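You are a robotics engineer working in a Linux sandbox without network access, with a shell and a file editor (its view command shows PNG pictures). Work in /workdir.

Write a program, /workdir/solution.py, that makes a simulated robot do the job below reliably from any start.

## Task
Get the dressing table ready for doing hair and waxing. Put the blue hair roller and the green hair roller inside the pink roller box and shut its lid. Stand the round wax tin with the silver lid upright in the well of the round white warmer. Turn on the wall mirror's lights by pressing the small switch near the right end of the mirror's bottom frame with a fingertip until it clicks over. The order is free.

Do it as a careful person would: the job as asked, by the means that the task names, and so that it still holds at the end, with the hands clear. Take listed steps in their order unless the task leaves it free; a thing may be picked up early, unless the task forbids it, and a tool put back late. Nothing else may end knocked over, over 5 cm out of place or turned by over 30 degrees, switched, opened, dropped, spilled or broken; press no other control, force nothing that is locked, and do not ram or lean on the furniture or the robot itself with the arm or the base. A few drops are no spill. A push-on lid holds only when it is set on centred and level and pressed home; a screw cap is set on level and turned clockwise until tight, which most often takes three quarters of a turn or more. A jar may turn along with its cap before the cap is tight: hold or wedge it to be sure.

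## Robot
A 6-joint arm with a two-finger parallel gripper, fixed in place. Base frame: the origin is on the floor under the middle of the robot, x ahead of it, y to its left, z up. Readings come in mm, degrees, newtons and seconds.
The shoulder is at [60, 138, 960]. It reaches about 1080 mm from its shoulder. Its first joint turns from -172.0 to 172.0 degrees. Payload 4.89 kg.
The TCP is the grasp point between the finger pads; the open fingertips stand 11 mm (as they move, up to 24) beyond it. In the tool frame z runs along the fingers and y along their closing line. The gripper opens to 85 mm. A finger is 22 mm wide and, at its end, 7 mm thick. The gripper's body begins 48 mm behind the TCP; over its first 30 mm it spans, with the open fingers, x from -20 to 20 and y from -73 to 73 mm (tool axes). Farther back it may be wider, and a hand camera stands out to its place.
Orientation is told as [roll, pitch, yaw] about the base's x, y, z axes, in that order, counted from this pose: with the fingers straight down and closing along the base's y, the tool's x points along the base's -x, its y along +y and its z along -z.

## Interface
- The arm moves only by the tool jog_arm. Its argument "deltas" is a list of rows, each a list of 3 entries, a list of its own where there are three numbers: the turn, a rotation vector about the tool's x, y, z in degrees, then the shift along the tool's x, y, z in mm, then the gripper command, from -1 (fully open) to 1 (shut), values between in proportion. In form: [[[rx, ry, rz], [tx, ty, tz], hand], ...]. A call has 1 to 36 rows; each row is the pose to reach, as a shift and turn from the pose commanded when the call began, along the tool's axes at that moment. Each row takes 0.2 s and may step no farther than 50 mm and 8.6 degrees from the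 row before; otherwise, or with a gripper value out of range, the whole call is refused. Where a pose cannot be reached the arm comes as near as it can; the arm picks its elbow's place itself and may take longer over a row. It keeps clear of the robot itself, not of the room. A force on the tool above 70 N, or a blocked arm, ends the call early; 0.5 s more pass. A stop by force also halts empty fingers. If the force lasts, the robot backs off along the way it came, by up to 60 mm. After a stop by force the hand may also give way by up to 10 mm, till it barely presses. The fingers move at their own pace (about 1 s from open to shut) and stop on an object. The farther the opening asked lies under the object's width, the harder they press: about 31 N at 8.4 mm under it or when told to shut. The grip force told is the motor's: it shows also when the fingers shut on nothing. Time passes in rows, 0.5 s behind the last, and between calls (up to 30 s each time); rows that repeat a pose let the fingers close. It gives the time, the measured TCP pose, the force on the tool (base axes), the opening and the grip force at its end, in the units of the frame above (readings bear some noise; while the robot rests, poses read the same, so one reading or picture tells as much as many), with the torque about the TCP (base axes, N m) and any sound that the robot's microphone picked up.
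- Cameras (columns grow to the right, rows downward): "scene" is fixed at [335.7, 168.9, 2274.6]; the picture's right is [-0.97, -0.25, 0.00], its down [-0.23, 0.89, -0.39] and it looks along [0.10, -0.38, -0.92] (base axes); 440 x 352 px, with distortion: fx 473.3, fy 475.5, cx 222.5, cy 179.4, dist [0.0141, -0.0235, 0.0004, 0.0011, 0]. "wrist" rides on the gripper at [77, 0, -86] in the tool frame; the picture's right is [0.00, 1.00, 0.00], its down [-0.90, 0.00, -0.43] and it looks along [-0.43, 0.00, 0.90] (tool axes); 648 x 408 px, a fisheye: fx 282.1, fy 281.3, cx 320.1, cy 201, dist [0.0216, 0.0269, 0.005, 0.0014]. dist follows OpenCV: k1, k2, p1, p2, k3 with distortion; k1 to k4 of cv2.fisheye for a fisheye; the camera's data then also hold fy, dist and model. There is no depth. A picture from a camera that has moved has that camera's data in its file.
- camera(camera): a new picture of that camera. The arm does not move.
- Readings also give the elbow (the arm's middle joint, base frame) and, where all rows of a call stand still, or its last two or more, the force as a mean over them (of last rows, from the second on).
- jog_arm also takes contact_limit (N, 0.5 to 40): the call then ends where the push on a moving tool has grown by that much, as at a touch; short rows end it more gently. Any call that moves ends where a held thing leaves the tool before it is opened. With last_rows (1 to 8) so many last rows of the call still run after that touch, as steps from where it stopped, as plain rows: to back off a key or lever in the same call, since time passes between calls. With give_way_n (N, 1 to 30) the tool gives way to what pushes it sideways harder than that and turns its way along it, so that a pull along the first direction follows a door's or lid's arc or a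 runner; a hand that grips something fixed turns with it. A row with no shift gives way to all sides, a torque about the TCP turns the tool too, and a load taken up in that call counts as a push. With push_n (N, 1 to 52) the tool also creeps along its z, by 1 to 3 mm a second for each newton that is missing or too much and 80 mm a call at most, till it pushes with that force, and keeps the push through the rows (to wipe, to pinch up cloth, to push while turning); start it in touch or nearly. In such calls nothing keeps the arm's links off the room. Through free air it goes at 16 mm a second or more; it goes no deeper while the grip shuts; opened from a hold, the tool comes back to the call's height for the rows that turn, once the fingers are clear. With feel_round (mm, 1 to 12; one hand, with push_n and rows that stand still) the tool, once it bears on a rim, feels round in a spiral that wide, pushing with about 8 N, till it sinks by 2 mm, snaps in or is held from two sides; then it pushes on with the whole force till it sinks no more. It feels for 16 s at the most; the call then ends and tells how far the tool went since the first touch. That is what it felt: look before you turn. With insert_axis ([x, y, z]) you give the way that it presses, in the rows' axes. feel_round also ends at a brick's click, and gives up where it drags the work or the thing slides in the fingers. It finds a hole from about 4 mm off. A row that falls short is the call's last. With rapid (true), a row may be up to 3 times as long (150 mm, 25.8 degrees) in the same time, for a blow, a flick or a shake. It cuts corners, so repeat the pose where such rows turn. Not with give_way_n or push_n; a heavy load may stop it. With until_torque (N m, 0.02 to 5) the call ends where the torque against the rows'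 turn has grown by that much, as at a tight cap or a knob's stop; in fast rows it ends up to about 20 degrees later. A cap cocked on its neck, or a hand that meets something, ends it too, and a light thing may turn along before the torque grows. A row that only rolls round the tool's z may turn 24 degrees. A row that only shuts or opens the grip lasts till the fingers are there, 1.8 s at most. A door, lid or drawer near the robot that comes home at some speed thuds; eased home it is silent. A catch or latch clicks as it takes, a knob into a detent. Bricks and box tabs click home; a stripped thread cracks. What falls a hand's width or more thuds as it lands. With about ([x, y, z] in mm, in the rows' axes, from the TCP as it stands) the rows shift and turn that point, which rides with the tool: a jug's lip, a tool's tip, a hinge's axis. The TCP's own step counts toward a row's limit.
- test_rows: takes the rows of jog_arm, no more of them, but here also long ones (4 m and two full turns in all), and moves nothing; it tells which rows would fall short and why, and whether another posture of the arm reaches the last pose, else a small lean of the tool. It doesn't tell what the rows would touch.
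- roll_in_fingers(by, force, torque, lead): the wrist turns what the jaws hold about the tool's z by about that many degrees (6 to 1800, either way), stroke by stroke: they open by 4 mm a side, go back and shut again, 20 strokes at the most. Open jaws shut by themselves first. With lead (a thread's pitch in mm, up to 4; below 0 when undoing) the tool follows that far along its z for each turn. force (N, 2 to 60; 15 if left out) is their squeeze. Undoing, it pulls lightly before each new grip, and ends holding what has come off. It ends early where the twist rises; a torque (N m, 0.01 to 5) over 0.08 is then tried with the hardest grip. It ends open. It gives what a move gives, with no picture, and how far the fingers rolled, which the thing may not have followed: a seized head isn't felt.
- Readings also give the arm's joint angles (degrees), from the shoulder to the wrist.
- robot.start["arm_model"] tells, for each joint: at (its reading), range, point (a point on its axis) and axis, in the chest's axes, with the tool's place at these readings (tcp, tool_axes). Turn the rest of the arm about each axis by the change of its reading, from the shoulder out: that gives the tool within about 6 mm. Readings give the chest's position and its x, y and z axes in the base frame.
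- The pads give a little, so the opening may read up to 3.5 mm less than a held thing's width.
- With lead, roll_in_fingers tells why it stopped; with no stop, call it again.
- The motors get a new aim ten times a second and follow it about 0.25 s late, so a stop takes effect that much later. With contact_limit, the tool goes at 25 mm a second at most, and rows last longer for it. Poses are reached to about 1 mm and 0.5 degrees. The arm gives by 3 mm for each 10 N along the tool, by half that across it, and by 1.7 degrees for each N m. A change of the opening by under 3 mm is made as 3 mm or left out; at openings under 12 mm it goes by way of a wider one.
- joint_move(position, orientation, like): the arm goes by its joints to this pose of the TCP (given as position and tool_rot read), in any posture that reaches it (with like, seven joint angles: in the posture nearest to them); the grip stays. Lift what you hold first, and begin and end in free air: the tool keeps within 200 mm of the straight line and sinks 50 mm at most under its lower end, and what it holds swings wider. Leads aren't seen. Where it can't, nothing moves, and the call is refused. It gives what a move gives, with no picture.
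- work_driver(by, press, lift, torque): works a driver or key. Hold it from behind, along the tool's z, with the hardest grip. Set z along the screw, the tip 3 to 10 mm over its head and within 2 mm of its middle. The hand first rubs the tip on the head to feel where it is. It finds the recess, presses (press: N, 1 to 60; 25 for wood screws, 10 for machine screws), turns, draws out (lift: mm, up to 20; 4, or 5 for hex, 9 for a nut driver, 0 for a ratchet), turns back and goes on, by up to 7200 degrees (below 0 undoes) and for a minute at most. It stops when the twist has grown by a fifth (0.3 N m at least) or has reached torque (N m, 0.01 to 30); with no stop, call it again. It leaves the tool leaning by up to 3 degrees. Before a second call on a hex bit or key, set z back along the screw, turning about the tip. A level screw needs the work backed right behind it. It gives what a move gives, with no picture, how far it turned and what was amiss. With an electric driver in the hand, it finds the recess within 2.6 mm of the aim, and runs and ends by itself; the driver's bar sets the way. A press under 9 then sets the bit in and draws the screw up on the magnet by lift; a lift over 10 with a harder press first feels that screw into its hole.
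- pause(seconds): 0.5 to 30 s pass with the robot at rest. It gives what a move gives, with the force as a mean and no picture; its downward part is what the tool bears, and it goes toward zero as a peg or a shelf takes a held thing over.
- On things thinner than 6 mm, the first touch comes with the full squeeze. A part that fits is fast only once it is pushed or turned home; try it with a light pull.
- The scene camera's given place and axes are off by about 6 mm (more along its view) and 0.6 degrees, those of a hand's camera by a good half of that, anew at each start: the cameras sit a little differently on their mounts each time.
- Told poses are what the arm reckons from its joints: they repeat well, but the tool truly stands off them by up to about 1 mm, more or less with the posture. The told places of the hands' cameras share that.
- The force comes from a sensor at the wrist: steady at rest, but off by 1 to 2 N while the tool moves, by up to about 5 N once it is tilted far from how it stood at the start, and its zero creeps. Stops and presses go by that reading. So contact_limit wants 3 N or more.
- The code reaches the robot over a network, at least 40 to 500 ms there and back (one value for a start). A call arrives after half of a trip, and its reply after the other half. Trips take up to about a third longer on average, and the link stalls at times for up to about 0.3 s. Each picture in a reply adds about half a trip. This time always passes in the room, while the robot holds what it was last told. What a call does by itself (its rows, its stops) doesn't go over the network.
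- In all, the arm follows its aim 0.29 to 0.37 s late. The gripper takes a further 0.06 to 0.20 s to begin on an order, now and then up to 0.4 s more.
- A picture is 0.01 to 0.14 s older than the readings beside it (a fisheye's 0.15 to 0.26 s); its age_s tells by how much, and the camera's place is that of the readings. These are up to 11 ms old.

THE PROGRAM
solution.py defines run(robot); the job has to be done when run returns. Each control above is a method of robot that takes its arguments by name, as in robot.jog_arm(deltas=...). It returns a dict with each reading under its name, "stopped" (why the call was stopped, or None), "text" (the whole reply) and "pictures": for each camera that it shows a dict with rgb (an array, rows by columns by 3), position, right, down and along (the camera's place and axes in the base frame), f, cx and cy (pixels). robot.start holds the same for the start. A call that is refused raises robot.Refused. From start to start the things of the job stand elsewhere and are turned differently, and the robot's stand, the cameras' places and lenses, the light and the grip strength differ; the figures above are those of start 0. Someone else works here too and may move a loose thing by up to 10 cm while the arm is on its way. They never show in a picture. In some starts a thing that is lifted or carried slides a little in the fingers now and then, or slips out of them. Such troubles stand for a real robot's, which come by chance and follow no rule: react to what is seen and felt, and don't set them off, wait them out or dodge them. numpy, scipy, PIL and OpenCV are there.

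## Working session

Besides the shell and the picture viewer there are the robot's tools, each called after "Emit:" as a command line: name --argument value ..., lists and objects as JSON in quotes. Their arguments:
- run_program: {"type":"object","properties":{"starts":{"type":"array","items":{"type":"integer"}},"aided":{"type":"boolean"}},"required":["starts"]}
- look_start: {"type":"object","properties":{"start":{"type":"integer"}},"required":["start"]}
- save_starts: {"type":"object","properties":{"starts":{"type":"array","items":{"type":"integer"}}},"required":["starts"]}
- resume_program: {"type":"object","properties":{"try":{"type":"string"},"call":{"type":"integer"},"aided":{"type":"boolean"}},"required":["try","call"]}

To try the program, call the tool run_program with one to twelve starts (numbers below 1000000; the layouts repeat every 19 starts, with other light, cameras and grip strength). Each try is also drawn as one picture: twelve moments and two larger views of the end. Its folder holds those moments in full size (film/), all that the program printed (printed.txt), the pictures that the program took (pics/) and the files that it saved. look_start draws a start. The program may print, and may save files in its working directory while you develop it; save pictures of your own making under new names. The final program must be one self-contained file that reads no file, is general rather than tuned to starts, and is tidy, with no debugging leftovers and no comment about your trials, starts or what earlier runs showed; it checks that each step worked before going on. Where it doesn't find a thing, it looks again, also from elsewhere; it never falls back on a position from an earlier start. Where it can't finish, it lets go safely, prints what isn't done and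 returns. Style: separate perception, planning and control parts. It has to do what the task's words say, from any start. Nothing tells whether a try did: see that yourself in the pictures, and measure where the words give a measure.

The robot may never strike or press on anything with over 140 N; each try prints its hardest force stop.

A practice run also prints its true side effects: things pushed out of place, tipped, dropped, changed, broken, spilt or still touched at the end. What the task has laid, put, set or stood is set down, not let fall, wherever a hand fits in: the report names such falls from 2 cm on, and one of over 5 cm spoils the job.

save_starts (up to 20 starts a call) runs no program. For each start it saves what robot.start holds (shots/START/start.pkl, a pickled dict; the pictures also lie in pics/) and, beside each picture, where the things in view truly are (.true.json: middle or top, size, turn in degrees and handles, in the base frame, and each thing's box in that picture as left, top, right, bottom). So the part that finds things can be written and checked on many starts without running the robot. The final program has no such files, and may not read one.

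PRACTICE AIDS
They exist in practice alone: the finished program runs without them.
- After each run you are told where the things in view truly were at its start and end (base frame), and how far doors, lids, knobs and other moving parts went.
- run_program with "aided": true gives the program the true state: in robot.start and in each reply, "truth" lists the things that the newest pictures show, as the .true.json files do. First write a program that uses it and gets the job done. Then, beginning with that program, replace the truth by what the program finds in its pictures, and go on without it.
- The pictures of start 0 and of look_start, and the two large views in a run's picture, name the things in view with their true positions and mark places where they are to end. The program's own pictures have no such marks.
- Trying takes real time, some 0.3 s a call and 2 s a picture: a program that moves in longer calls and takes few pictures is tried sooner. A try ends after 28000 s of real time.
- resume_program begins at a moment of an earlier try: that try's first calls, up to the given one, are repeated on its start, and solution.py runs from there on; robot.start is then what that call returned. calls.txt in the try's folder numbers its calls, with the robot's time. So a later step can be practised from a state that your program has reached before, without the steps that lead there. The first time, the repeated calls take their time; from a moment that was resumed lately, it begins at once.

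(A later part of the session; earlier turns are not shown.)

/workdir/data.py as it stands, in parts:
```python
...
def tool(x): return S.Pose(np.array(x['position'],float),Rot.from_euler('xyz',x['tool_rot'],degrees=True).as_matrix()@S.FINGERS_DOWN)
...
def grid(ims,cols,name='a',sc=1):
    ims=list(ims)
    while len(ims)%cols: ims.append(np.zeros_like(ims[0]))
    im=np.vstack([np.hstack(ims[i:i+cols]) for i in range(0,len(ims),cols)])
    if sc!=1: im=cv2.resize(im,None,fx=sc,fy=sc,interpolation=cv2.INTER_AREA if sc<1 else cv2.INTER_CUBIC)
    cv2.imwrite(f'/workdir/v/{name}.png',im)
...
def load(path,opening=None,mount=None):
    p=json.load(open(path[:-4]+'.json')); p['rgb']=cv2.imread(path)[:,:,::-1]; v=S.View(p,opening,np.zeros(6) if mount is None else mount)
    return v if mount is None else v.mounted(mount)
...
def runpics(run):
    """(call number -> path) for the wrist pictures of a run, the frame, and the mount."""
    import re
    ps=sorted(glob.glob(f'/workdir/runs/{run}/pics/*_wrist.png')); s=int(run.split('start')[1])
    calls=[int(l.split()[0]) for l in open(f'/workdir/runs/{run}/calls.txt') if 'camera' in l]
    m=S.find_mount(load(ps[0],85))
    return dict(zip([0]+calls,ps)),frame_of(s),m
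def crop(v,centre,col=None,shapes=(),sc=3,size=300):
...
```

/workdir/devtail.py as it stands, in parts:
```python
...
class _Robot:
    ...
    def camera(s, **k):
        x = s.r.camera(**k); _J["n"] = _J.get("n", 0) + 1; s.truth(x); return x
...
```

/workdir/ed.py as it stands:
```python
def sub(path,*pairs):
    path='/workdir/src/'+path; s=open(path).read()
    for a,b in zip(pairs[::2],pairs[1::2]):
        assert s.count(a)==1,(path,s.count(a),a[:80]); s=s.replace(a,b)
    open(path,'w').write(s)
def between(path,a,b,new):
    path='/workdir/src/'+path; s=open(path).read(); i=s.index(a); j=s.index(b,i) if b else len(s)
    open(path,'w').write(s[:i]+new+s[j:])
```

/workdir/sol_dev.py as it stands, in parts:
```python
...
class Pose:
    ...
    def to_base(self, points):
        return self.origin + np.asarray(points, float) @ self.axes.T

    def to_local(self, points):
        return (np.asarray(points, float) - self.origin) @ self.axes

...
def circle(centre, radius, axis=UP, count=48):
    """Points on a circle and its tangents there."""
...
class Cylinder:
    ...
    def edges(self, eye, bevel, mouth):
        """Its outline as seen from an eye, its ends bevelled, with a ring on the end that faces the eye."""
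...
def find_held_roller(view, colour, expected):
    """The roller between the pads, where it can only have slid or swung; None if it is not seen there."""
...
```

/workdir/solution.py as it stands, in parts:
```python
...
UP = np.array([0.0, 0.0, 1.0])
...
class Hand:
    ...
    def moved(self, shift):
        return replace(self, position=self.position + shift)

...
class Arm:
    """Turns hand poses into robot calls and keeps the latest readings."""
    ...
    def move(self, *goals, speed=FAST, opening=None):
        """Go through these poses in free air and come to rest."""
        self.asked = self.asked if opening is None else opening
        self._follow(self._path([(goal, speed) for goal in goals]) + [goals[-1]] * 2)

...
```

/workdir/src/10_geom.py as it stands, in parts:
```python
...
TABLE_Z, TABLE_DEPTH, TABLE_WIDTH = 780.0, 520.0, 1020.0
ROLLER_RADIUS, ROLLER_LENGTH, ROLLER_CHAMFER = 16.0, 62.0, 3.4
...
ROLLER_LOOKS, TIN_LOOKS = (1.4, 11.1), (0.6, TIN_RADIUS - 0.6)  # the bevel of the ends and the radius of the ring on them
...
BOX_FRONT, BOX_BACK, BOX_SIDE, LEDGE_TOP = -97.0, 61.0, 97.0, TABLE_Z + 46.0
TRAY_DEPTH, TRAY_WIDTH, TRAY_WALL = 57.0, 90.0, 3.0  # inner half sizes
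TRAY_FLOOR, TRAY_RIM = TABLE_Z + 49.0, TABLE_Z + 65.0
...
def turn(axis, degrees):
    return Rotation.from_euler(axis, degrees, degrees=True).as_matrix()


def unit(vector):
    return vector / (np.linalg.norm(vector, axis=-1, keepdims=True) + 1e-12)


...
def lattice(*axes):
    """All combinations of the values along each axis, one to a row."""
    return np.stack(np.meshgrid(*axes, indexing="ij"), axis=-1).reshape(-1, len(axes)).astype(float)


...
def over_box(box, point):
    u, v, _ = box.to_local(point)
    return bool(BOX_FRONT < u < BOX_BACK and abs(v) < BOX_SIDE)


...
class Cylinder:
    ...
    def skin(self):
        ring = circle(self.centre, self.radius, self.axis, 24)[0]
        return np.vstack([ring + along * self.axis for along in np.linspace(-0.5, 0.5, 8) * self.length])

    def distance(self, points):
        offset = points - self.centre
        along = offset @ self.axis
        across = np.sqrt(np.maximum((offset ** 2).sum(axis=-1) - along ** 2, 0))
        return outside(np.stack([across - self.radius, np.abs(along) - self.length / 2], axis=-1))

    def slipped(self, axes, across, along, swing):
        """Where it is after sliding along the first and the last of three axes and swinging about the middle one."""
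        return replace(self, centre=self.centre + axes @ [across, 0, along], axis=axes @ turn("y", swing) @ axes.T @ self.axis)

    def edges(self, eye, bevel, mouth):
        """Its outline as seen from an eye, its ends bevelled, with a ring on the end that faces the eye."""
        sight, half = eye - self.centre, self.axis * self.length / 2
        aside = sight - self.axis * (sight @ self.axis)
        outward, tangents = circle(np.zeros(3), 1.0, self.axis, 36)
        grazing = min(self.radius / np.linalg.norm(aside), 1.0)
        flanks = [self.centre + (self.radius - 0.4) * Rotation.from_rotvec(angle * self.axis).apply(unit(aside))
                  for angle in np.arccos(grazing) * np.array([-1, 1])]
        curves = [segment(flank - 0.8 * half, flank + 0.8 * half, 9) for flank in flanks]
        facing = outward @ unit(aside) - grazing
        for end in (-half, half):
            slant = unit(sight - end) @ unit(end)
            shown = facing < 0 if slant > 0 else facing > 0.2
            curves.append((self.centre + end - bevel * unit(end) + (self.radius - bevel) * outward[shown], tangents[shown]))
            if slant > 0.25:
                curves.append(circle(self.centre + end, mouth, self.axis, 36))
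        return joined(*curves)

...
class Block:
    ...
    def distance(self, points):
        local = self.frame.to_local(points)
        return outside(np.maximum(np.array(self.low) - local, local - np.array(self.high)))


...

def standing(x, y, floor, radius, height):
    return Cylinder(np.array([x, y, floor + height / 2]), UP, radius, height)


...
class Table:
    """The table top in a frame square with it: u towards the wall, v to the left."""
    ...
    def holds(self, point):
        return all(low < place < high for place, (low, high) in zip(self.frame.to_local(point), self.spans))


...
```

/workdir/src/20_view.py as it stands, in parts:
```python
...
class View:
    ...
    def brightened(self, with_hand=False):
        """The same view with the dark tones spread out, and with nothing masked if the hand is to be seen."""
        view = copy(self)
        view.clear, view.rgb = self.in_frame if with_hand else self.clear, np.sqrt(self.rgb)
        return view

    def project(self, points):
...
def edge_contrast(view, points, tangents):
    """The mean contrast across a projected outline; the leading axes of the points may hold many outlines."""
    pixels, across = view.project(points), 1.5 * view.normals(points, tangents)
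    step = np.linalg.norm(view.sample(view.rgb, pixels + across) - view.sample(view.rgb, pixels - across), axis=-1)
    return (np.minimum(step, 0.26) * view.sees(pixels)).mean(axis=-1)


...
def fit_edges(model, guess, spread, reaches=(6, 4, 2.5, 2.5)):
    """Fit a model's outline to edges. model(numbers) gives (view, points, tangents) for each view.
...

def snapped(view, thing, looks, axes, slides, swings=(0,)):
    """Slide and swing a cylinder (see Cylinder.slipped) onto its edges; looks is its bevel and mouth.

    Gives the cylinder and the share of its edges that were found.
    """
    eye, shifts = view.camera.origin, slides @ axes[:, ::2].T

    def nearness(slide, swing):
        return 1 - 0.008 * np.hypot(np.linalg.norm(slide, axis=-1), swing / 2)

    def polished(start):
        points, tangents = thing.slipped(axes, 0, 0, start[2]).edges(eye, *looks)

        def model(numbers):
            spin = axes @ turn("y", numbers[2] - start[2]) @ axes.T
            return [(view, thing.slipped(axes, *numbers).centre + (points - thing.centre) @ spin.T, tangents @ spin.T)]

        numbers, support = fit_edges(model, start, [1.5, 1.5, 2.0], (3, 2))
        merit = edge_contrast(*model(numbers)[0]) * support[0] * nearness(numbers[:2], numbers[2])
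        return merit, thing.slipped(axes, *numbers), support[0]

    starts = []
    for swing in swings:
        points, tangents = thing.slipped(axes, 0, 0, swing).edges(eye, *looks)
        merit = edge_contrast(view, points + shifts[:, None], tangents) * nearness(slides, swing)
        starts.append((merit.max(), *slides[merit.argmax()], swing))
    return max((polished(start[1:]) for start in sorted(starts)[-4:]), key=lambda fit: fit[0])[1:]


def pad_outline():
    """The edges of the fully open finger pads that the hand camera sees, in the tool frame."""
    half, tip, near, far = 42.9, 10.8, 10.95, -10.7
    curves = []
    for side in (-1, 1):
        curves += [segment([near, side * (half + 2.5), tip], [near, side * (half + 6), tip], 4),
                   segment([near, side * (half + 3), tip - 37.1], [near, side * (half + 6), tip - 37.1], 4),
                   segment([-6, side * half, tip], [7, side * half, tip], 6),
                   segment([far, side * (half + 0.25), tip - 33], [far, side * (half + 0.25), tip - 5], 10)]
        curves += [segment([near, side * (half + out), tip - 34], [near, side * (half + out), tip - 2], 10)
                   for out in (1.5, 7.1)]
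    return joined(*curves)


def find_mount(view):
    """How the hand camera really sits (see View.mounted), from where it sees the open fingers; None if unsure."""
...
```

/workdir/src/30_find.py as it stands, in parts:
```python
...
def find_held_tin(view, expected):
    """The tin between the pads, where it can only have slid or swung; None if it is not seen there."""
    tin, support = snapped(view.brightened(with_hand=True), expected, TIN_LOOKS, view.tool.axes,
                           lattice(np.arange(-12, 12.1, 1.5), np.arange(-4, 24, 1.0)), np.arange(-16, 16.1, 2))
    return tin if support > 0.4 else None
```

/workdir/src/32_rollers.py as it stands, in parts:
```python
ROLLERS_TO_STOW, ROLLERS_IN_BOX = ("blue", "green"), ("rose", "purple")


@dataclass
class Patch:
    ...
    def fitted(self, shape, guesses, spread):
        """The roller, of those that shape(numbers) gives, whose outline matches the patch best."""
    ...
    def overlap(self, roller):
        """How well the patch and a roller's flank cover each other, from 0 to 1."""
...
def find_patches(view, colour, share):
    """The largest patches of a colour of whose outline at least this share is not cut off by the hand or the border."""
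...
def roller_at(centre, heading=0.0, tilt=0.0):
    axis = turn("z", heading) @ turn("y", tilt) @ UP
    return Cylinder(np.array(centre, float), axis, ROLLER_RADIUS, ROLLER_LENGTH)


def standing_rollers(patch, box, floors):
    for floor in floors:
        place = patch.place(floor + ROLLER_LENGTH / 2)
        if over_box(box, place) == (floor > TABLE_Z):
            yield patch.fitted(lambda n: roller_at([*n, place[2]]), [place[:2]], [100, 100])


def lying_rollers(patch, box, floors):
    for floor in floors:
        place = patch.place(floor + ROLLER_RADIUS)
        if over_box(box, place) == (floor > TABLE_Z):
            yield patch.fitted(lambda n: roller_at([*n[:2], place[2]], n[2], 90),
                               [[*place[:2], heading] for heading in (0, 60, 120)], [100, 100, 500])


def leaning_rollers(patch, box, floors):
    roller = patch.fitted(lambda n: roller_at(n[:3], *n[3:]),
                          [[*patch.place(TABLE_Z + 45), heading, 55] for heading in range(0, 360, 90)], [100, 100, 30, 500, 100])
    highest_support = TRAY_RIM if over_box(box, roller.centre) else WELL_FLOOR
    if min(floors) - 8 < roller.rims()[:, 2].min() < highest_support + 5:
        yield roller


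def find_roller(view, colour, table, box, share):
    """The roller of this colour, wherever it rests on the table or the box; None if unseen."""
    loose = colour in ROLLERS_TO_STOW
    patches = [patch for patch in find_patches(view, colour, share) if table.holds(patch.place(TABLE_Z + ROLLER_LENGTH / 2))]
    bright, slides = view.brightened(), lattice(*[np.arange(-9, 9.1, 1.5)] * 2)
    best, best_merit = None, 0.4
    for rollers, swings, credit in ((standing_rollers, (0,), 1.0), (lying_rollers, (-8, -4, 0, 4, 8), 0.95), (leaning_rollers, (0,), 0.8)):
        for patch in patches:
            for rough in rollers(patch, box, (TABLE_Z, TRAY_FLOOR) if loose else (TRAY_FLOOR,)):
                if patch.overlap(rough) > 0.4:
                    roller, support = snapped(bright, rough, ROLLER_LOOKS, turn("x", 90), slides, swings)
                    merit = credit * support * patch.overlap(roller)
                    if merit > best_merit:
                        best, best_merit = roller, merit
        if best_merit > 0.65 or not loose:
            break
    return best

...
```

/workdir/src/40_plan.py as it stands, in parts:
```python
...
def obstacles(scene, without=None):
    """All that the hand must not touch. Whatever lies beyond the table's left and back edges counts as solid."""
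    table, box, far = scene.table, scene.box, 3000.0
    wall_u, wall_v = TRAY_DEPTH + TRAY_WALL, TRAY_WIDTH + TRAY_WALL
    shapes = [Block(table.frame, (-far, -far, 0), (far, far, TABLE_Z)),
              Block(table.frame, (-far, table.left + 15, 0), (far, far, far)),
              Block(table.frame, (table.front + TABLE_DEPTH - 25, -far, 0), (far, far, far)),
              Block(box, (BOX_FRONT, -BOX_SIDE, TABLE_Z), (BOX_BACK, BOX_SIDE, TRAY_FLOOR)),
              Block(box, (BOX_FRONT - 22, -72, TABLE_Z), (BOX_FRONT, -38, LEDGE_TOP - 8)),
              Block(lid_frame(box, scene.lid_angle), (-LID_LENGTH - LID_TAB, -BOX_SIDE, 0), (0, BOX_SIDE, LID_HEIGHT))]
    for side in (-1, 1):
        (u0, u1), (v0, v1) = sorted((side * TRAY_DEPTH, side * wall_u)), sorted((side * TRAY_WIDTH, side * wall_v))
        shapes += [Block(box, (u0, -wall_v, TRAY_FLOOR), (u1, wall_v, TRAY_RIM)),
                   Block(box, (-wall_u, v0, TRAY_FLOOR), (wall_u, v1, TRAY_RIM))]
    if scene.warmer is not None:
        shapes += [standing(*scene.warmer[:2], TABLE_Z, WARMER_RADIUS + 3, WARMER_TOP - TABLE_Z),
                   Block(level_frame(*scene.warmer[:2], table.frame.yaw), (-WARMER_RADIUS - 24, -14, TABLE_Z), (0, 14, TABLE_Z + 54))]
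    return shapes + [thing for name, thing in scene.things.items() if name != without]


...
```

View /workdir/v/a.png

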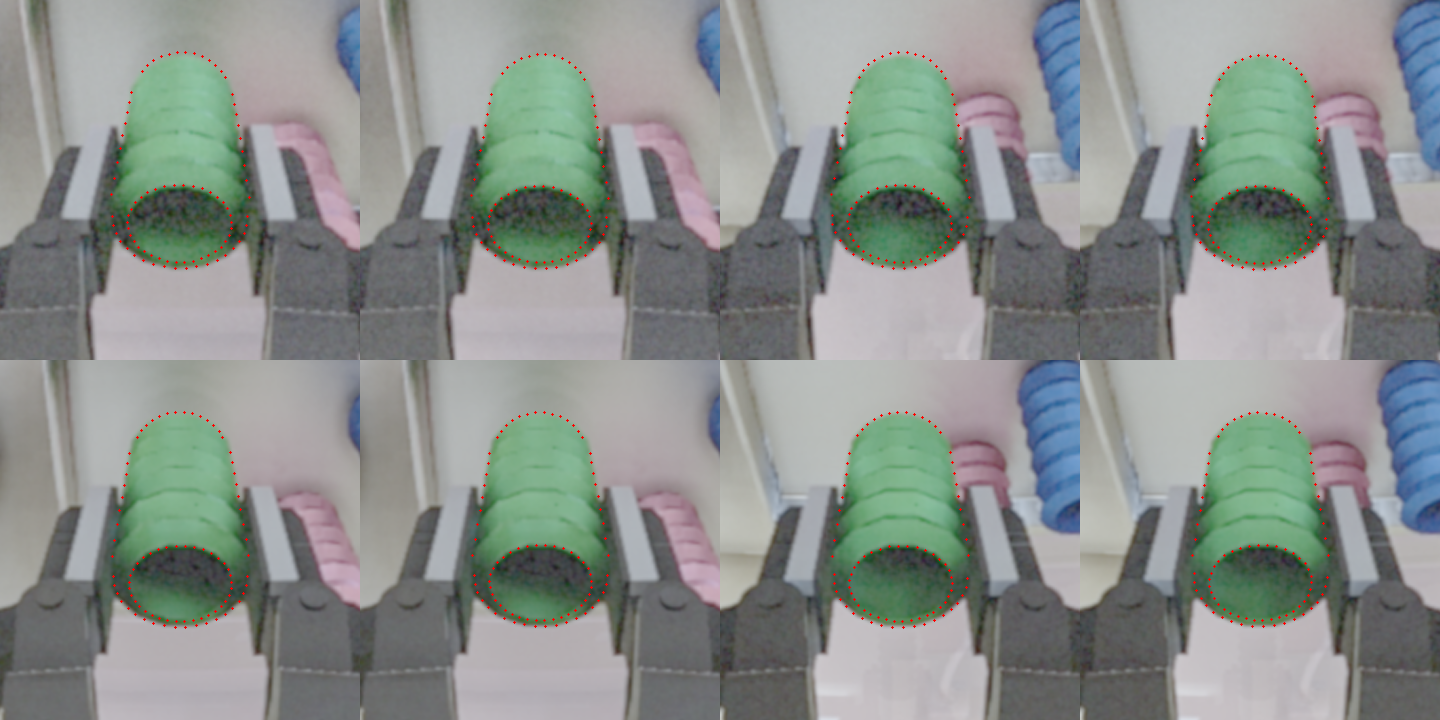

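```bash
cd /workdir; cat > t18.py <<'E'
from data import *
from t13 import held
ims=[]
for run,cs in (('011_start17',(24,29)),('011_start11',(24,29))):
    P,F,m=runpics(run)
    ms=[x for x in (S.find_mount(load(P[c],85)) for c in sorted(P)[:3]) if x is not None]; m=np.median(ms,axis=0)
    for c in cs:
        v=load(P[c],31.6,m)
        for dx,dz in ((0,0),(0.5,0),(0,.5),(0.7,.7),(1,0),(-.5,0)):
            e=S.Cylinder(v.tool.to_base([dx,0.3,28.5+dz]),v.tool.axes[:,2],16,62); r=S.find_held_roller(v,'green',e)
            print(v.tool.to_local(r.centre).round(1),np.degrees(np.arcsin(r.axis@v.tool.axes[:,0])).round(),end='|')
            if abs(r.axis@v.tool.axes[:,0])>0.15 and len(ims)<4:
                b=v.brightened(True); ctr=v.tool.to_base([0,0,14]); im=crop(b,ctr,None,[],sc=1.9,size=360); q0=v.project(ctr)
                for q in v.project(r.edges(v.camera.origin,*S.ROLLER_LOOKS)[0]): cv2.circle(im,tuple(int(x) for x in ((q-q0)*1.9+180).round()),1,(0,0,255),-1)
                ims.append(im)
        print()
grid(ims,4)
E
python t18.py
```

```text
[-0.6  0.3 28.8] -0.0|[-0.9  0.3 29.1] -0.0|[-0.7  0.3 28.9] -0.0|[-0.6  0.3 28.7] -0.0|[-0.8  0.3 29. ] -0.0|[-0.8  0.3 28.9] -0.0|
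[-1.   0.3 29. ] -0.0|[-0.2  0.3 27.5] -1.0|[-1.   0.3 29. ] -0.0|[ 0.9  0.3 25.4] -1.0|[-1.1  0.3 29.3] -0.0|[-1.1  0.3 29.2] -0.0|
[-0.3  0.3 29. ] -0.0|[-0.1  0.3 28.7] -0.0|[-0.3  0.3 29. ] -0.0|[-0.4  0.3 29.1] -0.0|[-0.2  0.3 28.9] -0.0|[-0.3  0.3 28.9] -0.0|
[-0.4  0.3 29.2] -0.0|[-0.2  0.3 28.9] -0.0|[-0.3  0.3 29. ] -0.0|[-0.3  0.3 29. ] -0.0|[-0.4  0.3 29.1] -0.0|[-0.4  0.3 29.1] -0.0|Traceback (most recent call last):
  File "/workdir/t18.py", line 17, in <module>
    grid(ims,4)
    ~~~~^^^^^^^
  File "/workdir/data.py", line 21, in grid
    im=np.vstack([np.hstack(ims[i:i+cols]) for i in range(0,len(ims),cols)])
    return _nx.concatenate(arrs, 0, dtype=dtype, casting=casting)
           ~~~~~~~~~~~~~~~^^^^^^^^^^^^^^^^^^^^^^^^^^^^^^^^^^^^^^^
ValueError: need at least one array to concatenate
```

View /workdir/v/a.png

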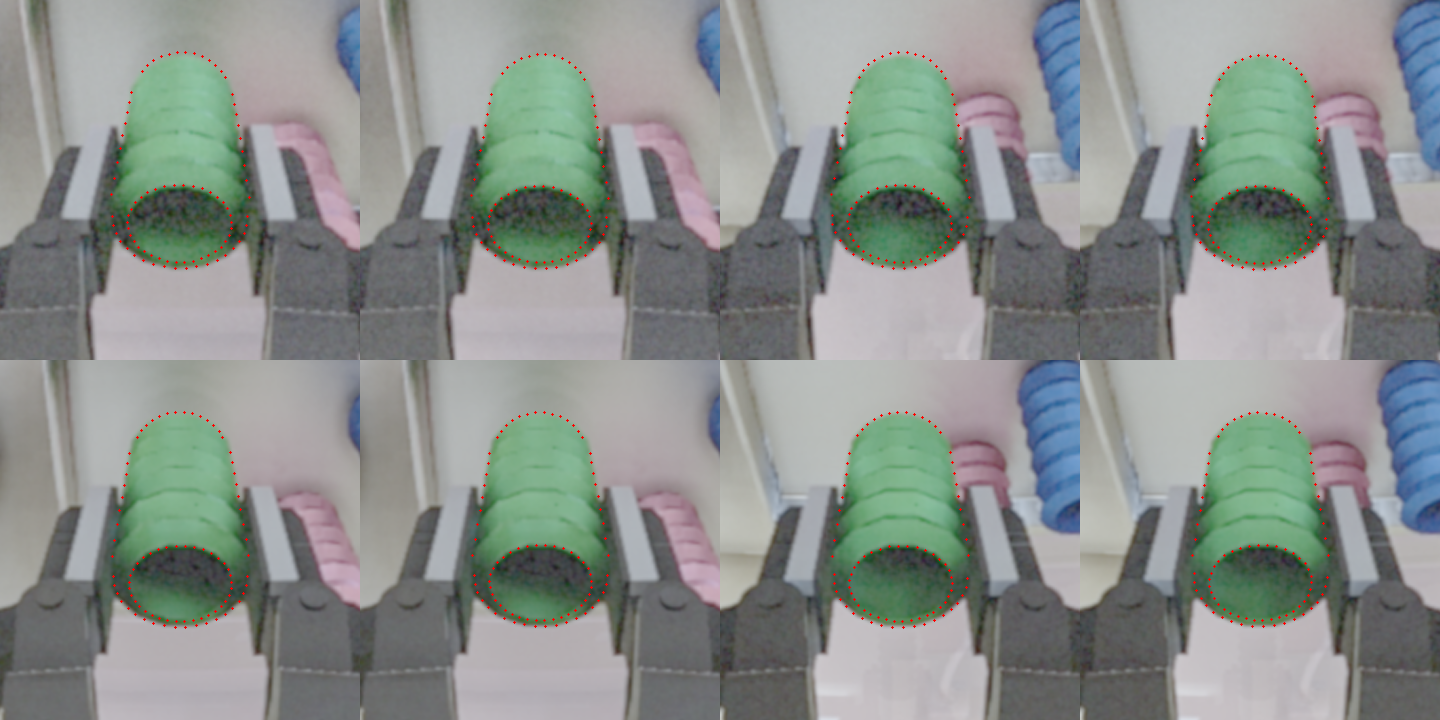

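```bash
cd /workdir; cat > t18.py <<'E'
from data import *
for run,cs in (('011_start17',(24,29)),('011_start11',(24,29))):
    P,F,m=runpics(run)
    ms=[x for x in (S.find_mount(load(P[c],85)) for c in sorted(P)[:3]) if x is not None]; m=np.median(ms,axis=0)
    for c in cs:
        v=load(P[c],31.6,m)
        for dy in (-1.5,-1,-.5,0,.5,1,1.5):
            e=S.Cylinder(v.tool.to_base([0,dy,28.5]),-v.tool.axes[:,2],16,62); r=S.find_held_roller(v,'green',e)
            print(None if r is None else (v.tool.to_local(r.centre).round().tolist(),int(np.degrees(np.arcsin(r.axis@v.tool.axes[:,0])).round())),end='|')
        print()
E
python t18.py
```

```text
([-13.0, -1.0, 43.0], -18)|([-13.0, -1.0, 43.0], -18)|([-1.0, -0.0, 29.0], 0)|([-1.0, -0.0, 29.0], 0)|([-1.0, 0.0, 29.0], 1)|([2.0, 1.0, 24.0], 2)|([-0.0, 2.0, 27.0], 0)|
([-0.0, -1.0, 27.0], 1)|([-9.0, -1.0, 38.0], -10)|([-1.0, -1.0, 29.0], 0)|([-1.0, 0.0, 29.0], 0)|([-1.0, 1.0, 29.0], 0)|([1.0, 1.0, 25.0], 2)|([-1.0, 2.0, 28.0], 0)|
([-15.0, -1.0, 45.0], -27)|([-1.0, -1.0, 30.0], 0)|([-1.0, -0.0, 29.0], 0)|([-0.0, -0.0, 29.0], 0)|([-0.0, 0.0, 29.0], 0)|([-14.0, 1.0, 45.0], -23)|([-15.0, 1.0, 45.0], -24)|
([-9.0, -1.0, 39.0], -11)|([-1.0, -1.0, 30.0], 0)|([-1.0, -1.0, 30.0], 0)|([-0.0, 0.0, 29.0], 0)|([-1.0, 0.0, 29.0], 0)|([-16.0, 1.0, 46.0], -27)|([-15.0, 1.0, 45.0], -28)|
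```

```bash
cd /workdir; grep -v "find \(rose\|purple\|green\|blue\) \|fit_box" runs/011_start17/log.txt | cut -c1-150 | awk '/plan_grasp tin/{f=1} f' | head -48; for s in 4 5; do grep -B2 -A1 "left the tool" runs/010_start$s/log.txt | cut -c1-140; done; for s in 7 8 9 10 11 12 13 14 15 16 18; do grep " w 7" runs/011_start$s/log.txt | head -2 | cut -c1-100 | awk '{printf "%s  ", $0} END {print ""}' | sed 's/\[[^]]*c[0-9]*\] *jog//g'; done
```

```text
[190.2 c94] plan_grasp tin -> [-207.7, -128.8, 839.4] y-45 p0 85.00 
[193.6 c96] find tin -> [-206.3, -129.1, 816.5] tilt 0 (0.7s)
[193.6 c96] plan_grasp tin -> [-206.3, -129.1, 838.6] y-45 p0 85.00 
[200.0 c99]    jog [-206.7, -129.0, 838.8] w 76.0 38.2 F [-0.1, -0.9, 1.2]  
[200.0 c99] plan_seating -> [10.6, -208.8, 874.8] y-45 p0 
[202.2 c100]    jog [-130.9, -156.5, 938.6] w 65.3 0.1 F [-0.4, 0.2, 0.1] stopped in row 8: the held thing left the tool; the commanded pose is now th
[207.4 c104]    TRUE ax tin [-201, -74, 816] t0; in lid [-201, -74, 848] t0
[207.4 c104] fit_warmer -> [10.9, -208.7, 865.0] 
[209.4 c106] find tin -> [-201.1, -71.7, 816.4] tilt 0 (0.7s)
[209.4 c106] plan_grasp tin -> [-201.1, -71.7, 838.5] y-45 p0 85.00 
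[212.9 c108] find tin -> [-200.7, -72.2, 816.0] tilt 0 (0.8s)
[212.9 c108] plan_grasp tin -> [-200.7, -72.2, 838.2] y-45 p0 85.00 
[220.0 c111]    jog [-200.6, -71.6, 838.4] w 75.7 36.7 F [0.2, -0.2, 1.2]  
[220.0 c111] plan_seating -> [10.9, -208.1, 874.9] y-45 p0 
[221.9 c112]    jog [-162.9, -96.3, 939.3] w 65.3 0.0 F [0.1, 0.2, 0.3] stopped in row 6: the held thing left the tool; the commanded pose is now the 
[226.9 c116]    TRUE ax tin [-200, -57, 816] t0; in lid [-200, -57, 848] t0
[226.9 c116] fit_warmer -> [10.8, -208.8, 865.0] 
[228.9 c118] find tin -> [-200.8, -54.8, 815.8] tilt 0 (0.7s)
[228.9 c118] plan_grasp tin -> [-200.8, -54.8, 837.9] y-45 p0 85.00 
[232.5 c120] find tin -> [-201.0, -55.8, 817.1] tilt 0 (0.8s)
[232.5 c120] plan_grasp tin -> [-201.0, -55.8, 839.3] y-45 p0 85.00 
[239.1 c123]    jog [-201.0, -56.0, 839.5] w 75.1 32.8 F [-0.6, -1.3, 2.3]  
[239.1 c123] plan_seating -> [10.8, -209.0, 874.9] y-45 p-0 
[241.1 c124]    jog [-145.2, -96.1, 939.8] w 65.3 0.1 F [-0.4, -0.5, 0.0] stopped in row 7: the held thing left the tool; the commanded pose is now th
[245.9 c128]    TRUE ax tin [-203, -59, 816] t0; in lid [-203, -59, 848] t0
[245.9 c128] fit_warmer -> [11.0, -209.1, 865.0] 
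[247.9 c130] find tin -> [-203.0, -56.9, 815.9] tilt 0 (0.8s)
[247.9 c130] plan_grasp tin -> [-203.0, -56.9, 838.1] y-45 p0 85.00 
[251.2 c132] find tin -> [-202.6, -57.6, 816.7] tilt 0 (0.8s)
[251.2 c132] plan_grasp tin -> [-202.6, -57.6, 838.8] y-45 p0 85.00 
[257.7 c135]    jog [-202.7, -57.9, 839.2] w 75.7 37.4 F [-0.5, -0.1, 1.1]  
[257.7 c135] plan_seating -> [10.9, -209.4, 875.0] y-45 p-0 
[261.9 c136]    jog [11.0, -209.0, 939.9] w 75.7 36.0 F [-0.3, 0.2, -2.0]  
[261.9 c137]    TRUE ax tin [11, -209, 917] t0; in lid [11, -209, 949] t0
[261.9 c137] find_held_tin -> [9.3, -208.6, 919.6] tilt 0 (0.4s)
[261.9 c137] fit_warmer -> [12.7, -209.7, 865.0] 
[261.9 c137] plan_seating -> [14.4, -210.2, 872.8] y-45 p-0 
[263.9 c138]    jog [14.2, -210.4, 940.0] w 75.7 36.3 F [-0.1, 0.4, -1.6]  
[268.2 c139]    jog [14.8, -210.2, 874.3] w 75.7 36.6 F [0.6, -0.3, -1.3] touch 
[268.2 c139] land -> 1.54 
[273.3 c143]    TRUE ax tin [15, -210, 851] t0; in lid [15, -210, 883] t0; warmer [13, -210, 822] t0
[273.3 c143] find tin -> [14.2, -209.1, 852.2] tilt 0 
[278.4 c147] find_mirror -> [188.6, -722.3, 1079.2] y-44.64 
[278.4 c147] find_switch -> [188.0, -628.0, 1107.9] 
[281.8 c149] find_switch -> [188.0, -628.5, 1108.2] 
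[281.8 c149] glare -> 0.82 
[283.7 c150]    jog [139.9, -596.7, 1113.6] w 0.0 31.2 F [1.4, 0.9, -1.3]  
[285.8 c151]    jog [157.9, -596.4, 1113.3] w 0.0 31.5 F [0.8, 1.4, -0.9] touch 
[310.5 c114]    jog [-206.3, -130.9, 838.7] w 76.0 22.7 F [0.1, 0.4, 0.9]  
[310.5 c114] plan_seating -> [11.8, -210.7, 874.7] y-45 p-0 
[313.4 c115]    jog [-70.1, -180.5, 939.5] w 65.2 0.0 F [-0.3, 0.0, 0.4] stopped in row 10: the held thing left the tool; the commanded pose
[319.6 c119]    TRUE ax tin [-132, -142, 816] t0; in lid [-132, -142, 848] t0
[112.7 c48]    jog [-207.9, -129.4, 840.1] w 76.0 40.8 F [0.4, -1.1, 1.8]  
[112.7 c48] plan_seating -> [11.6, -209.4, 874.5] y3 p0 
[114.4 c49]    jog [-179.8, -140.0, 940.1] w 65.3 0.0 F [-0.4, 0.0, 0.4] stopped in row 6: the held thing left the tool; the commanded pose 
[119.1 c53]    TRUE ax tin [-208, -137, 816] t0; in lid [-208, -137, 848] t0
 [-204.9, -131.0, 838.5] w 76.1 40.4 F [0.4, 0.1, 1.5]     [12.2, -212.7, 938.8] w 76.1 39.9 F [0.2, 0.1, -2.2]    
 [-206.3, -130.7, 839.0] w 76.0 26.5 F [0.1, -0.4, 0.9]     [12.0, -210.4, 940.9] w 76.0 27.1 F [0.1, 0.4, -1.7]    
 [-207.7, -128.7, 838.9] w 76.0 43.6 F [0.1, -0.5, 1.2]     [9.9, -209.2, 939.1] w 75.5 41.9 F [0.1, 0.4, -1.5]    
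 [-206.2, -128.1, 837.2] w 75.9 28.0 F [0.7, -0.3, 0.9]     [9.8, -208.9, 939.0] w 75.9 28.0 F [1.6, 0.9, -2.3]    
 [-205.6, -130.0, 837.9] w 76.0 38.9 F [0.7, 0.4, 1.2]     [10.5, -211.6, 939.7] w 76.0 38.9 F [-0.1, -0.4, -2.1]    
 [-207.9, -130.1, 840.4] w 76.0 40.8 F [-0.2, -0.3, 0.8]     [11.7, -210.9, 939.1] w 76.0 41.1 F [-0.8, 0.7, -2.1]    
 [-208.6, -130.4, 839.9] w 76.0 27.5 F [-1.0, 0.3, 0.4]     [7.8, -208.9, 939.1] w 76.0 27.8 F [-0.4, 0.3, -2.3]    
 [-206.7, -128.9, 838.9] w 76.0 34.1 F [-0.6, 0.7, 1.0]     [10.4, -210.6, 939.9] w 76.0 34.0 F [-0.6, 0.3, -1.6]    
 [-204.9, -129.3, 839.4] w 76.0 38.6 F [0.8, -1.1, -0.1]     [14.2, -209.5, 940.2] w 76.0 38.6 F [0.6, -0.6, -2.0]    
 [-208.7, -131.0, 840.4] w 75.9 33.4 F [-0.2, 0.1, 0.8]     [9.9, -211.3, 939.7] w 75.9 33.0 F [-0.5, 0.1, -2.4]    
 [-209.3, -130.6, 837.0] w 76.0 20.0 F [0.1, 0.1, 1.0]     [7.5, -210.0, 940.1] w 76.0 20.7 F [-0.2, 0.3, -2.2]    
```

```bash
cd /workdir; cat > moved.py <<'E'
import re,sys,glob,numpy as np
for d in sorted(glob.glob(f'runs/{sys.argv[1]}_*'),key=lambda x:int(x.split('start')[1])):
    seen={}
    for l in open(d+'/log.txt'):
        if 'TRUE' in l:
            t=l[1:6]
            for n,p in re.findall(r'(roller|ax tin|er box|warmer) (\[.*?\])',l):
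                p=np.array(eval(p))
                if p[2]<830:
                    L=seen.setdefault(n,[])
                    if all(np.linalg.norm(p-q)>4 for q,_ in L): L.append((p,t.strip()))
    print(d[5:],'; '.join(f"{n} "+' '.join(f'{p[:2].tolist()}@{t}' for p,t in L) for n,L in seen.items() if len(L)>(2 if n=='roller' else 1)))
E
python moved.py 010; python moved.py 011
```

```text
010_start1 
010_start2 
010_start3 
010_start4 ax tin [-206, -130]@0.0 [-132, -142]@319.6
010_start5 ax tin [-207, -130]@0.0 [-208, -137]@119.1
010_start6 
011_start7 
011_start8 
011_start9 
011_start10 
011_start11 
011_start12 
011_start13 
011_start14 
011_start15 
011_start16 
011_start17 ax tin [-206, -130]@0.0 [-201, -74]@207.4 [-200, -57]@226.9
011_start18 
```

View /workdir/runs/011_start17/film.png

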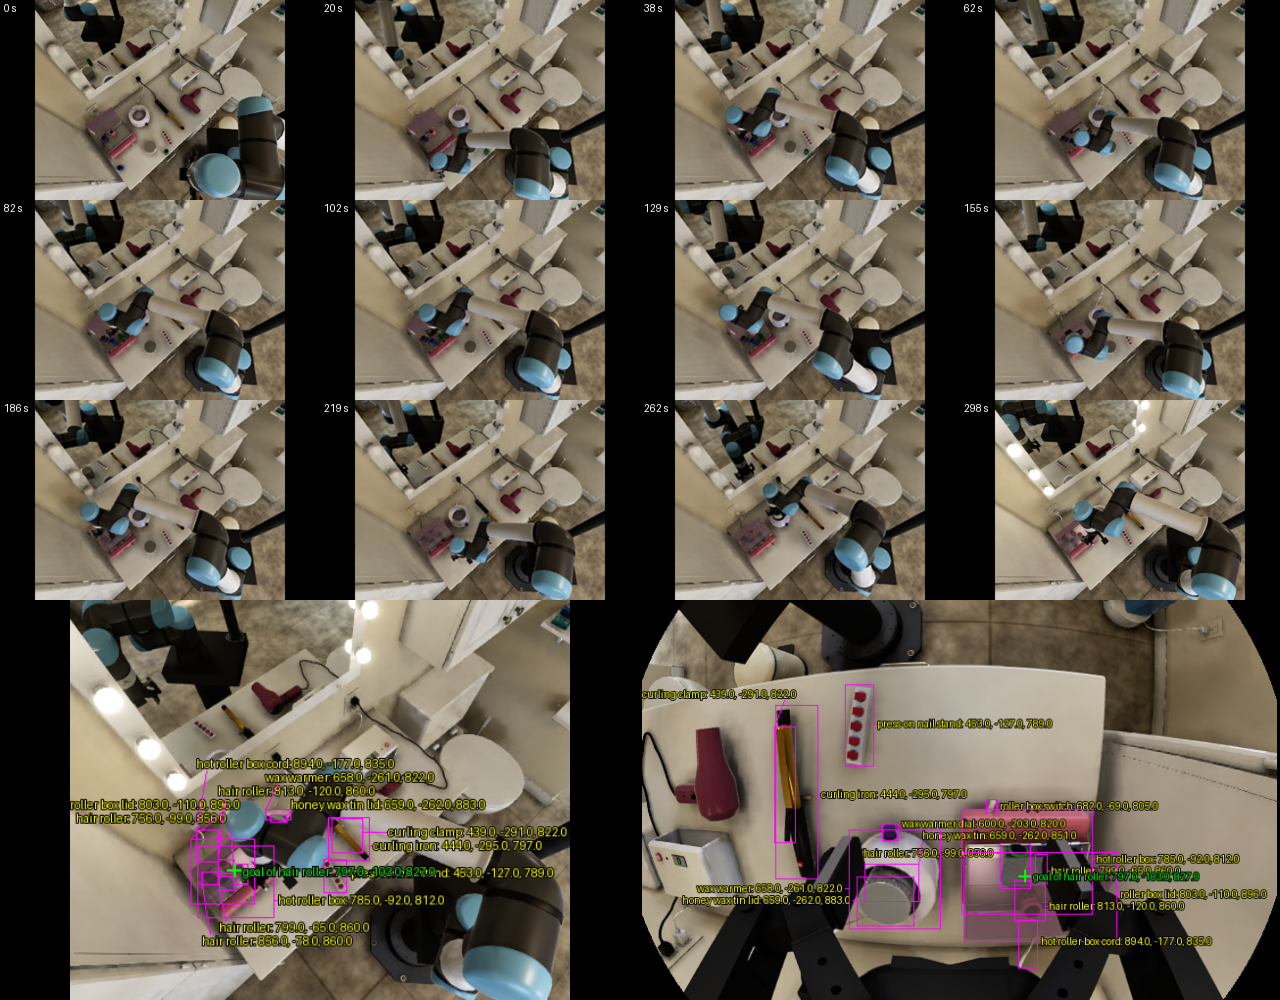

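```bash
cd /workdir; cat src/*.py > solution.py; cat >> solution.py <<'E'

def run(robot):
    arm = Arm(robot); arm.asked = 65.4
    h = arm.hand
    try:
        for dz in (6, 14, 25, 40, 55, 70, 85, 100):
            arm.move(h.moved(dz * UP), speed=30)
            t = [x for x in robot.camera(camera="wrist").get("truth") if x["name"] == "honey wax tin"]
            print(dz, arm.width, arm.force[2], [(round(x["centre"][2] - arm.hand.position[2]), x.get("tilt")) for x in t], end="; ")
        for dx in (20, 40, 60):
            arm.move(h.moved([dx * .7, -dx * .7, 100]), speed=30)
            print(dx, arm.width, end="; ")
    except Setback as e:
        print(e, arm.hand.position - h.position)
E
grep -n "" runs/011_start17/calls.txt | sed -n 98,101p | cut -c1-120
```

```text
98:98 198.7 s jog_arm
99:99 200.0 s jog_arm
100:100 202.2 s jog_arm
101:101 203.9 s jog_arm
```

Emit:
resume_program --try "011_start17" --call 99 --aided true

```text
start 17: the program ran to its end; ended at 214 s after 15 calls; force stops 0; side effects: none; picture: runs/012_start17/film.png
truly, at the start (base frame, mm): hair roller middle [738.0, 88.0, 811.0], turned 2.0 degrees; roller box top [797.0, -103.0, 827.0], turned -135.0 degrees; hair roller middle [452.0, -29.0, 811.0], turned 38.0 degrees; roller box lid middle [873.0, -180.0, 903.0], turned to 100.0 degrees (shut 0.0, open 100.0); honey wax tin middle [559.0, -49.0, 816.0], turned -135.0 degrees; wax warmer well top [658.0, -262.0, 815.0], turned -135.0 degrees
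truly, at the end (base frame, mm): hair roller middle [799.0, -65.0, 860.0], turned -68.0 degrees; hair roller middle [756.0, -99.0, 856.0], turned 42.0 degrees; roller box lid middle [803.0, -110.0, 896.0], turned to 14.3 degrees (shut 0.0, open 100.0); honey wax tin middle [575.0, -75.0, 816.0], turned -132.0 degrees; wax warmer well top [658.0, -262.0, 815.0], turned -135.0 degrees; honey wax tin lid middle [575.0, -75.0, 848.0], turned -132.0 degrees; wax warmer dial middle [599.0, -203.0, 820.0], turned to 0.0 degrees (shut 0.0, open 180.0); press-on nail stand middle [453.0, -127.0, 789.0], turned -55.0 degrees; wax warmer middle [658.0, -262.0, 822.0], turned -135.0 degrees; hot roller box middle [785.0, -92.0, 812.0], turned -135.0 degrees; hair roller middle [813.0, -120.0, 860.0], turned -135.0 degrees; wide dresser drawer middle [550.0, -152.0, 663.0], slid to 0.0 (shut 0.0, open 336.0); curling clamp middle [439.0, -291.0, 822.0], turned to -0.0 degrees (shut 0.0, open 18.0); hair roller middle [856.0, -78.0, 860.0], turned -135.0 degrees; curling iron middle [444.0, -295.0, 797.0], turned -135.0 degrees; hot roller box cord middle [894.0, -177.0, 835.0]
truly, parts that move: roller box lid turns from 0 (shut) to 100 (open) degrees: 100 at the start, 14.3 to 100 on the way, 14.3 at the end; wax warmer dial turns from 0 (shut) to 180 (open) degrees: 0 at the start, 0 to 0 on the way, 0 at the end; curling clamp turns from 0 (shut) to 18 (open) degrees: -0 at the start, -0 to -0 on the way, -0 at the end; lower right linen door turns from 0 (shut) to 100 (open) degrees: 0 at the start, 0 to 0 on the way, 0 at the end; wide dresser drawer slides from 0 (shut) to 336 (open) mm: 0 at the start, 0 to 0 on the way, 0 at the end; roller box switch turns from 0 (shut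) to 40 (open) degrees: 0 at the start, 0 to 0 on the way, 0 at the end
6 76.0 -2.19 [(-23, 0)]; 14 76.0 -2.25 [(-23, 0)]; 25 76.0 -2.57 [(-23, 1)]; 40 76.0 -2.5 [(-23, 0)]; 55 76.0 -2.47 [(-22, 0)]; 70 76.0 -2.71 [(-23, 0)]; 85 76.0 -2.35 [(-23, 0)]; stopped in row 5: the held thing left the tool; the commanded pose is now the measured one [ -0.2   0.3 100.7]
```

```bash
cd /workdir; cat > e1.py <<'E'
from ed import *
between('10_geom.py','    def slipped(','    def edges','''    def nudged(self, shift, spin=np.eye(3)):
        return replace(self, centre=self.centre + shift, axis=spin @ self.axis)

''')
between('20_view.py','def snapped(','def pad_outline','''def snapped(view, thing, looks, axes, slides, swings, play):
    """Move a cylinder onto its edges in a picture; looks is its bevel and mouth (see Cylinder.edges).

    Slides along three axes and swings about the second are tried. The best are polished, with the given play
    along and about the three axes. Gives the cylinder and the share of its edges that were found.
    """
    eye = view.camera.origin

    def spin(angles):
        return Rotation.from_rotvec(axes @ angles, degrees=True).as_matrix()

    def polished(slide, swing):
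        rough = thing.nudged(axes @ slide, spin([0, swing, 0]))
        points, tangents = rough.edges(eye, *looks)

        def model(numbers):
            turned = spin(numbers[3:])
            return [(view, rough.centre + axes @ numbers[:3] + (points - rough.centre) @ turned.T, tangents @ turned.T)]

        numbers, support = fit_edges(model, np.zeros(6), np.maximum(play, 0.01), (3, 2))
        merit = edge_contrast(*model(numbers)[0]) * support[0] * nearness(slide + numbers[:3], swing)
        return merit, rough.nudged(axes @ numbers[:3], spin(numbers[3:])), support[0]

    def nearness(slide, swing):
        return 1 - 0.008 * np.hypot(np.linalg.norm(slide, axis=-1), swing / 2)

    starts = []
    for swing in swings:
        points, tangents = thing.nudged(0, spin([0, swing, 0])).edges(eye, *looks)
        merit = edge_contrast(view, points + (slides @ axes.T)[:, None], tangents) * nearness(slides, swing)
        starts.append((merit.max(), slides[merit.argmax()], swing))
    starts.sort(key=lambda start: -start[0])
    return max((polished(*start[1:]) for start in starts[:4]), key=lambda fit: fit[0])[1:]


def snapped_in_hand(view, expected, looks, reach, swing):
    """A cylinder between the pads, where it can only have slid or swung, and the share of its edges found.

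    It is taken to be about where it is expected unless another pose fits clearly better.
    """
    view, axes, play = view.brightened(with_hand=True), view.tool.axes, [1.5, 1.0, 1.5, 0, 2.0, 0]
    steps = np.arange(-reach, reach + 0.1, 1.5)
    near, support = snapped(view, expected, looks, axes, lattice(*[np.arange(-3, 3.1, 0.75)] * 3), (-3, 0, 3), play)
    if support > 0.75:
        return near, support
    aside = (near.centre - expected.centre) @ axes[:, 1]
    far, far_support = snapped(view, expected, looks, axes, lattice(steps, aside + np.array([-0.8, 0, 0.8]), steps + 9),
                               np.arange(-swing, swing + 1, 3), play)
    return (far, far_support) if far_support > support + 0.1 else (near, support)


''')
between('30_find.py','    tin, support = snapped(','    return tin if','    tin, support = snapped_in_hand(view, expected, TIN_LOOKS, 15, 15)\n')
between('32_rollers.py','def standing_rollers',None,'''def standing_rollers(patch, box, floors):
    """Rollers that would look like a patch if they stood on a floor, each with its search for snapped()."""
    for floor in floors:
        place = patch.place(floor + ROLLER_LENGTH / 2)
        if over_box(box, place) == (floor > TABLE_Z):
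            yield (patch.fitted(lambda n: roller_at([*n, place[2]]), [place[:2]], [100, 100]),
                   turn("x", 90), LEVEL_SLIDES, (0,), [1.5, 0, 1.5, 0, 0, 0])


def lying_rollers(patch, box, floors):
    for floor in floors:
        place = patch.place(floor + ROLLER_RADIUS)
        if over_box(box, place) == (floor > TABLE_Z):
            guesses = [[*place[:2], heading] for heading in (0, 60, 120)]
            yield (patch.fitted(lambda n: roller_at([*n[:2], place[2]], n[2], 90), guesses, [100, 100, 500]),
                   turn("x", 90), LEVEL_SLIDES, (-8, -4, 0, 4, 8), [1.5, 0, 1.5, 0, 2, 0])


def leaning_rollers(patch, box, floors):
    floor = max(floors) if over_box(box, patch.place(TRAY_RIM)) else min(floors)
    place = patch.place(floor + 28)
    for heading in range(0, 360, 90):
        roller = patch.fitted(lambda n: roller_at(n[:3], *n[3:]), [[*place, heading, 55]], [100, 100, 8, 500, 30])
        sight = unit(roller.centre - patch.view.camera.origin)
        hinge = unit(np.cross(sight, roller.axis))
        yield (roller, np.c_[np.cross(hinge, sight), hinge, sight], lattice(*[np.arange(-3, 3.1, 1.5)] * 2, np.arange(-12, 13, 4)),
               np.arange(-18, 19, 6), [1.5, 1.5, 4, 3, 3, 3])


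def could_rest(roller, box):
    """Whether a roller is neither sunk into the table or the box nor hovering high over them."""
    solids = [*box_blocks(box), Block(box, (-2000, -2000, 0), (2000, 2000, TABLE_Z))]
    return -5 < min(solid.distance(roller.skin()).min() for solid in solids) < 12


def find_roller(view, colour, table, box, share):
    """The roller of this colour, wherever it rests on the table or the box; None if unseen."""
    loose, bright = colour in ROLLERS_TO_STOW, view.brightened()
    patches = [patch for patch in find_patches(view, colour, share) if table.holds(patch.place(TABLE_Z + ROLLER_LENGTH / 2))]
    best, best_merit = None, 0.4
    for rollers, credit in ((standing_rollers, 1.0), (lying_rollers, 0.95), (leaning_rollers, 0.85)):
        for patch in patches:
            for rough, *search in rollers(patch, box, (TABLE_Z, TRAY_FLOOR) if loose else (TRAY_FLOOR,)):
                if patch.overlap(rough) > 0.4:
                    roller, support = snapped(bright, rough, ROLLER_LOOKS, *search)
                    merit = credit * support * np.sqrt(patch.overlap(roller))
                    if DBG: print("   ",colour,rollers.__name__[:4],box.to_local(roller.centre).round(),round(np.degrees(np.arccos(abs(roller.axis[2])))),round(support,2),round(patch.overlap(roller),2),could_rest(roller,box))
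                    if merit > best_merit and could_rest(roller, box):
                        best, best_merit = roller, merit
        if best_merit > 0.7 or not loose:
            break
    return best


def find_held_roller(view, colour, expected):
    """The roller between the pads; None if it is not seen there."""
    for patch in find_patches(view, colour, 0.2)[:1]:
        roller, support = snapped_in_hand(view, expected, ROLLER_LOOKS, 15, 45)
        if support > 0.5 and patch.overlap(roller) > 0.5:
            return roller
    return None


DBG=0
''')
sub('32_rollers.py','("rose", "purple")\n','("rose", "purple")\nLEVEL_SLIDES = lattice(np.arange(-9, 9.1, 1.5), [0], np.arange(-9, 9.1, 1.5))\n')
sub('10_geom.py','def standing(x','''def box_blocks(box):
    """The box's body and the walls of its tray."""
    wall_u, wall_v = TRAY_DEPTH + TRAY_WALL, TRAY_WIDTH + TRAY_WALL
    blocks = [Block(box, (BOX_FRONT, -BOX_SIDE, TABLE_Z), (BOX_BACK, BOX_SIDE, TRAY_FLOOR))]
    for side in (-1, 1):
        (u0, u1), (v0, v1) = sorted((side * TRAY_DEPTH, side * wall_u)), sorted((side * TRAY_WIDTH, side * wall_v))
        blocks += [Block(box, (u0, -wall_v, TRAY_FLOOR), (u1, wall_v, TRAY_RIM)),
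                   Block(box, (-wall_u, v0, TRAY_FLOOR), (wall_u, v1, TRAY_RIM))]
    return blocks


def standing(x''')
between('40_plan.py','    wall_u, wall_v = TRAY_DEPTH','    shapes = [Block(table','')
sub('40_plan.py','''              Block(box, (BOX_FRONT, -BOX_SIDE, TABLE_Z), (BOX_BACK, BOX_SIDE, TRAY_FLOOR)),\n''','              *box_blocks(box),\n')
between('40_plan.py','    for side in (-1, 1):\n        (u0','    if scene.warmer is not None','')
E
python e1.py; sh build.sh dev; cat > t19.py <<'E'
from data import *
from t13 import held
import time,sys
def mount(P): return np.median([x for x in (S.find_mount(load(P[c],85)) for c in sorted(P)[:3]) if x is not None],axis=0)
def pr(F,r): return None if r is None else (F.to_local(r.centre).round().tolist(),round(float(np.degrees(np.arccos(abs(r.axis[2]))))))
if __name__=='__main__':
    P,F,m=runpics('011_start17'); m=mount(P); T=S.Table(F,-317,127); S.DBG=1; ims=[]
    for c in (35,37,39,43):
        v=load(P[c],85,m); t=time.time(); r=S.find_roller(v,'green',T,F,0.7); print(c,pr(F,r),round(time.time()-t,1))
        ims.append(crop(v,F.to_base([-36,-26,853]),'green',[r] if r else [],sc=2,size=350))
    grid(ims,4)
E
python t19.py
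```

```text
    green stan [-39. -25. 860.] 0 0.66 0.68 True
    green lyin [-37. -25. 845.] 90 0.83 0.87 True
35 ([-37.0, -25.0, 845.0], 90) 0.4
    green stan [-50. -29. 860.] 0 0.62 0.61 True
    green lyin [-37. -23. 845.] 90 0.69 0.83 True
    green lean [-36. -23. 842.] 46 0.73 0.81 False
    green lean [-39. -26. 854.] 66 0.67 0.85 True
    green lean [-52. -32. 890.] 37 0.72 0.73 False
    green lean [-31. -22. 836.] 60 0.77 0.84 False
37 ([-37.0, -23.0, 845.0], 90) 1.2
    green stan [-53. -20. 860.] 0 0.62 0.46 True
    green lyin [-37. -27. 845.] 90 0.69 0.89 True
    green lean [-37. -27. 845.] 52 0.76 0.85 False
    green lean [-36. -27. 843.] 69 0.91 0.89 False
    green lean [-36. -27. 843.] 69 0.91 0.89 False
    green lean [-37. -26. 846.] 51 0.68 0.84 False
39 ([-37.0, -27.0, 845.0], 90) 1.2
    green stan [-44. -27. 860.] 0 0.44 0.54 True
    green lyin [-22. -27. 845.] 90 0.61 0.69 True
    green lean [-27. -27. 847.] 41 0.73 0.6 False
    green lean [-35. -27. 841.] 56 0.7 0.68 False
    green lean [-39. -25. 853.] 67 0.71 0.89 True
    green lean [-38. -25. 853.] 67 0.73 0.89 True
43 ([-38.0, -25.0, 853.0], 67) 1.1
```

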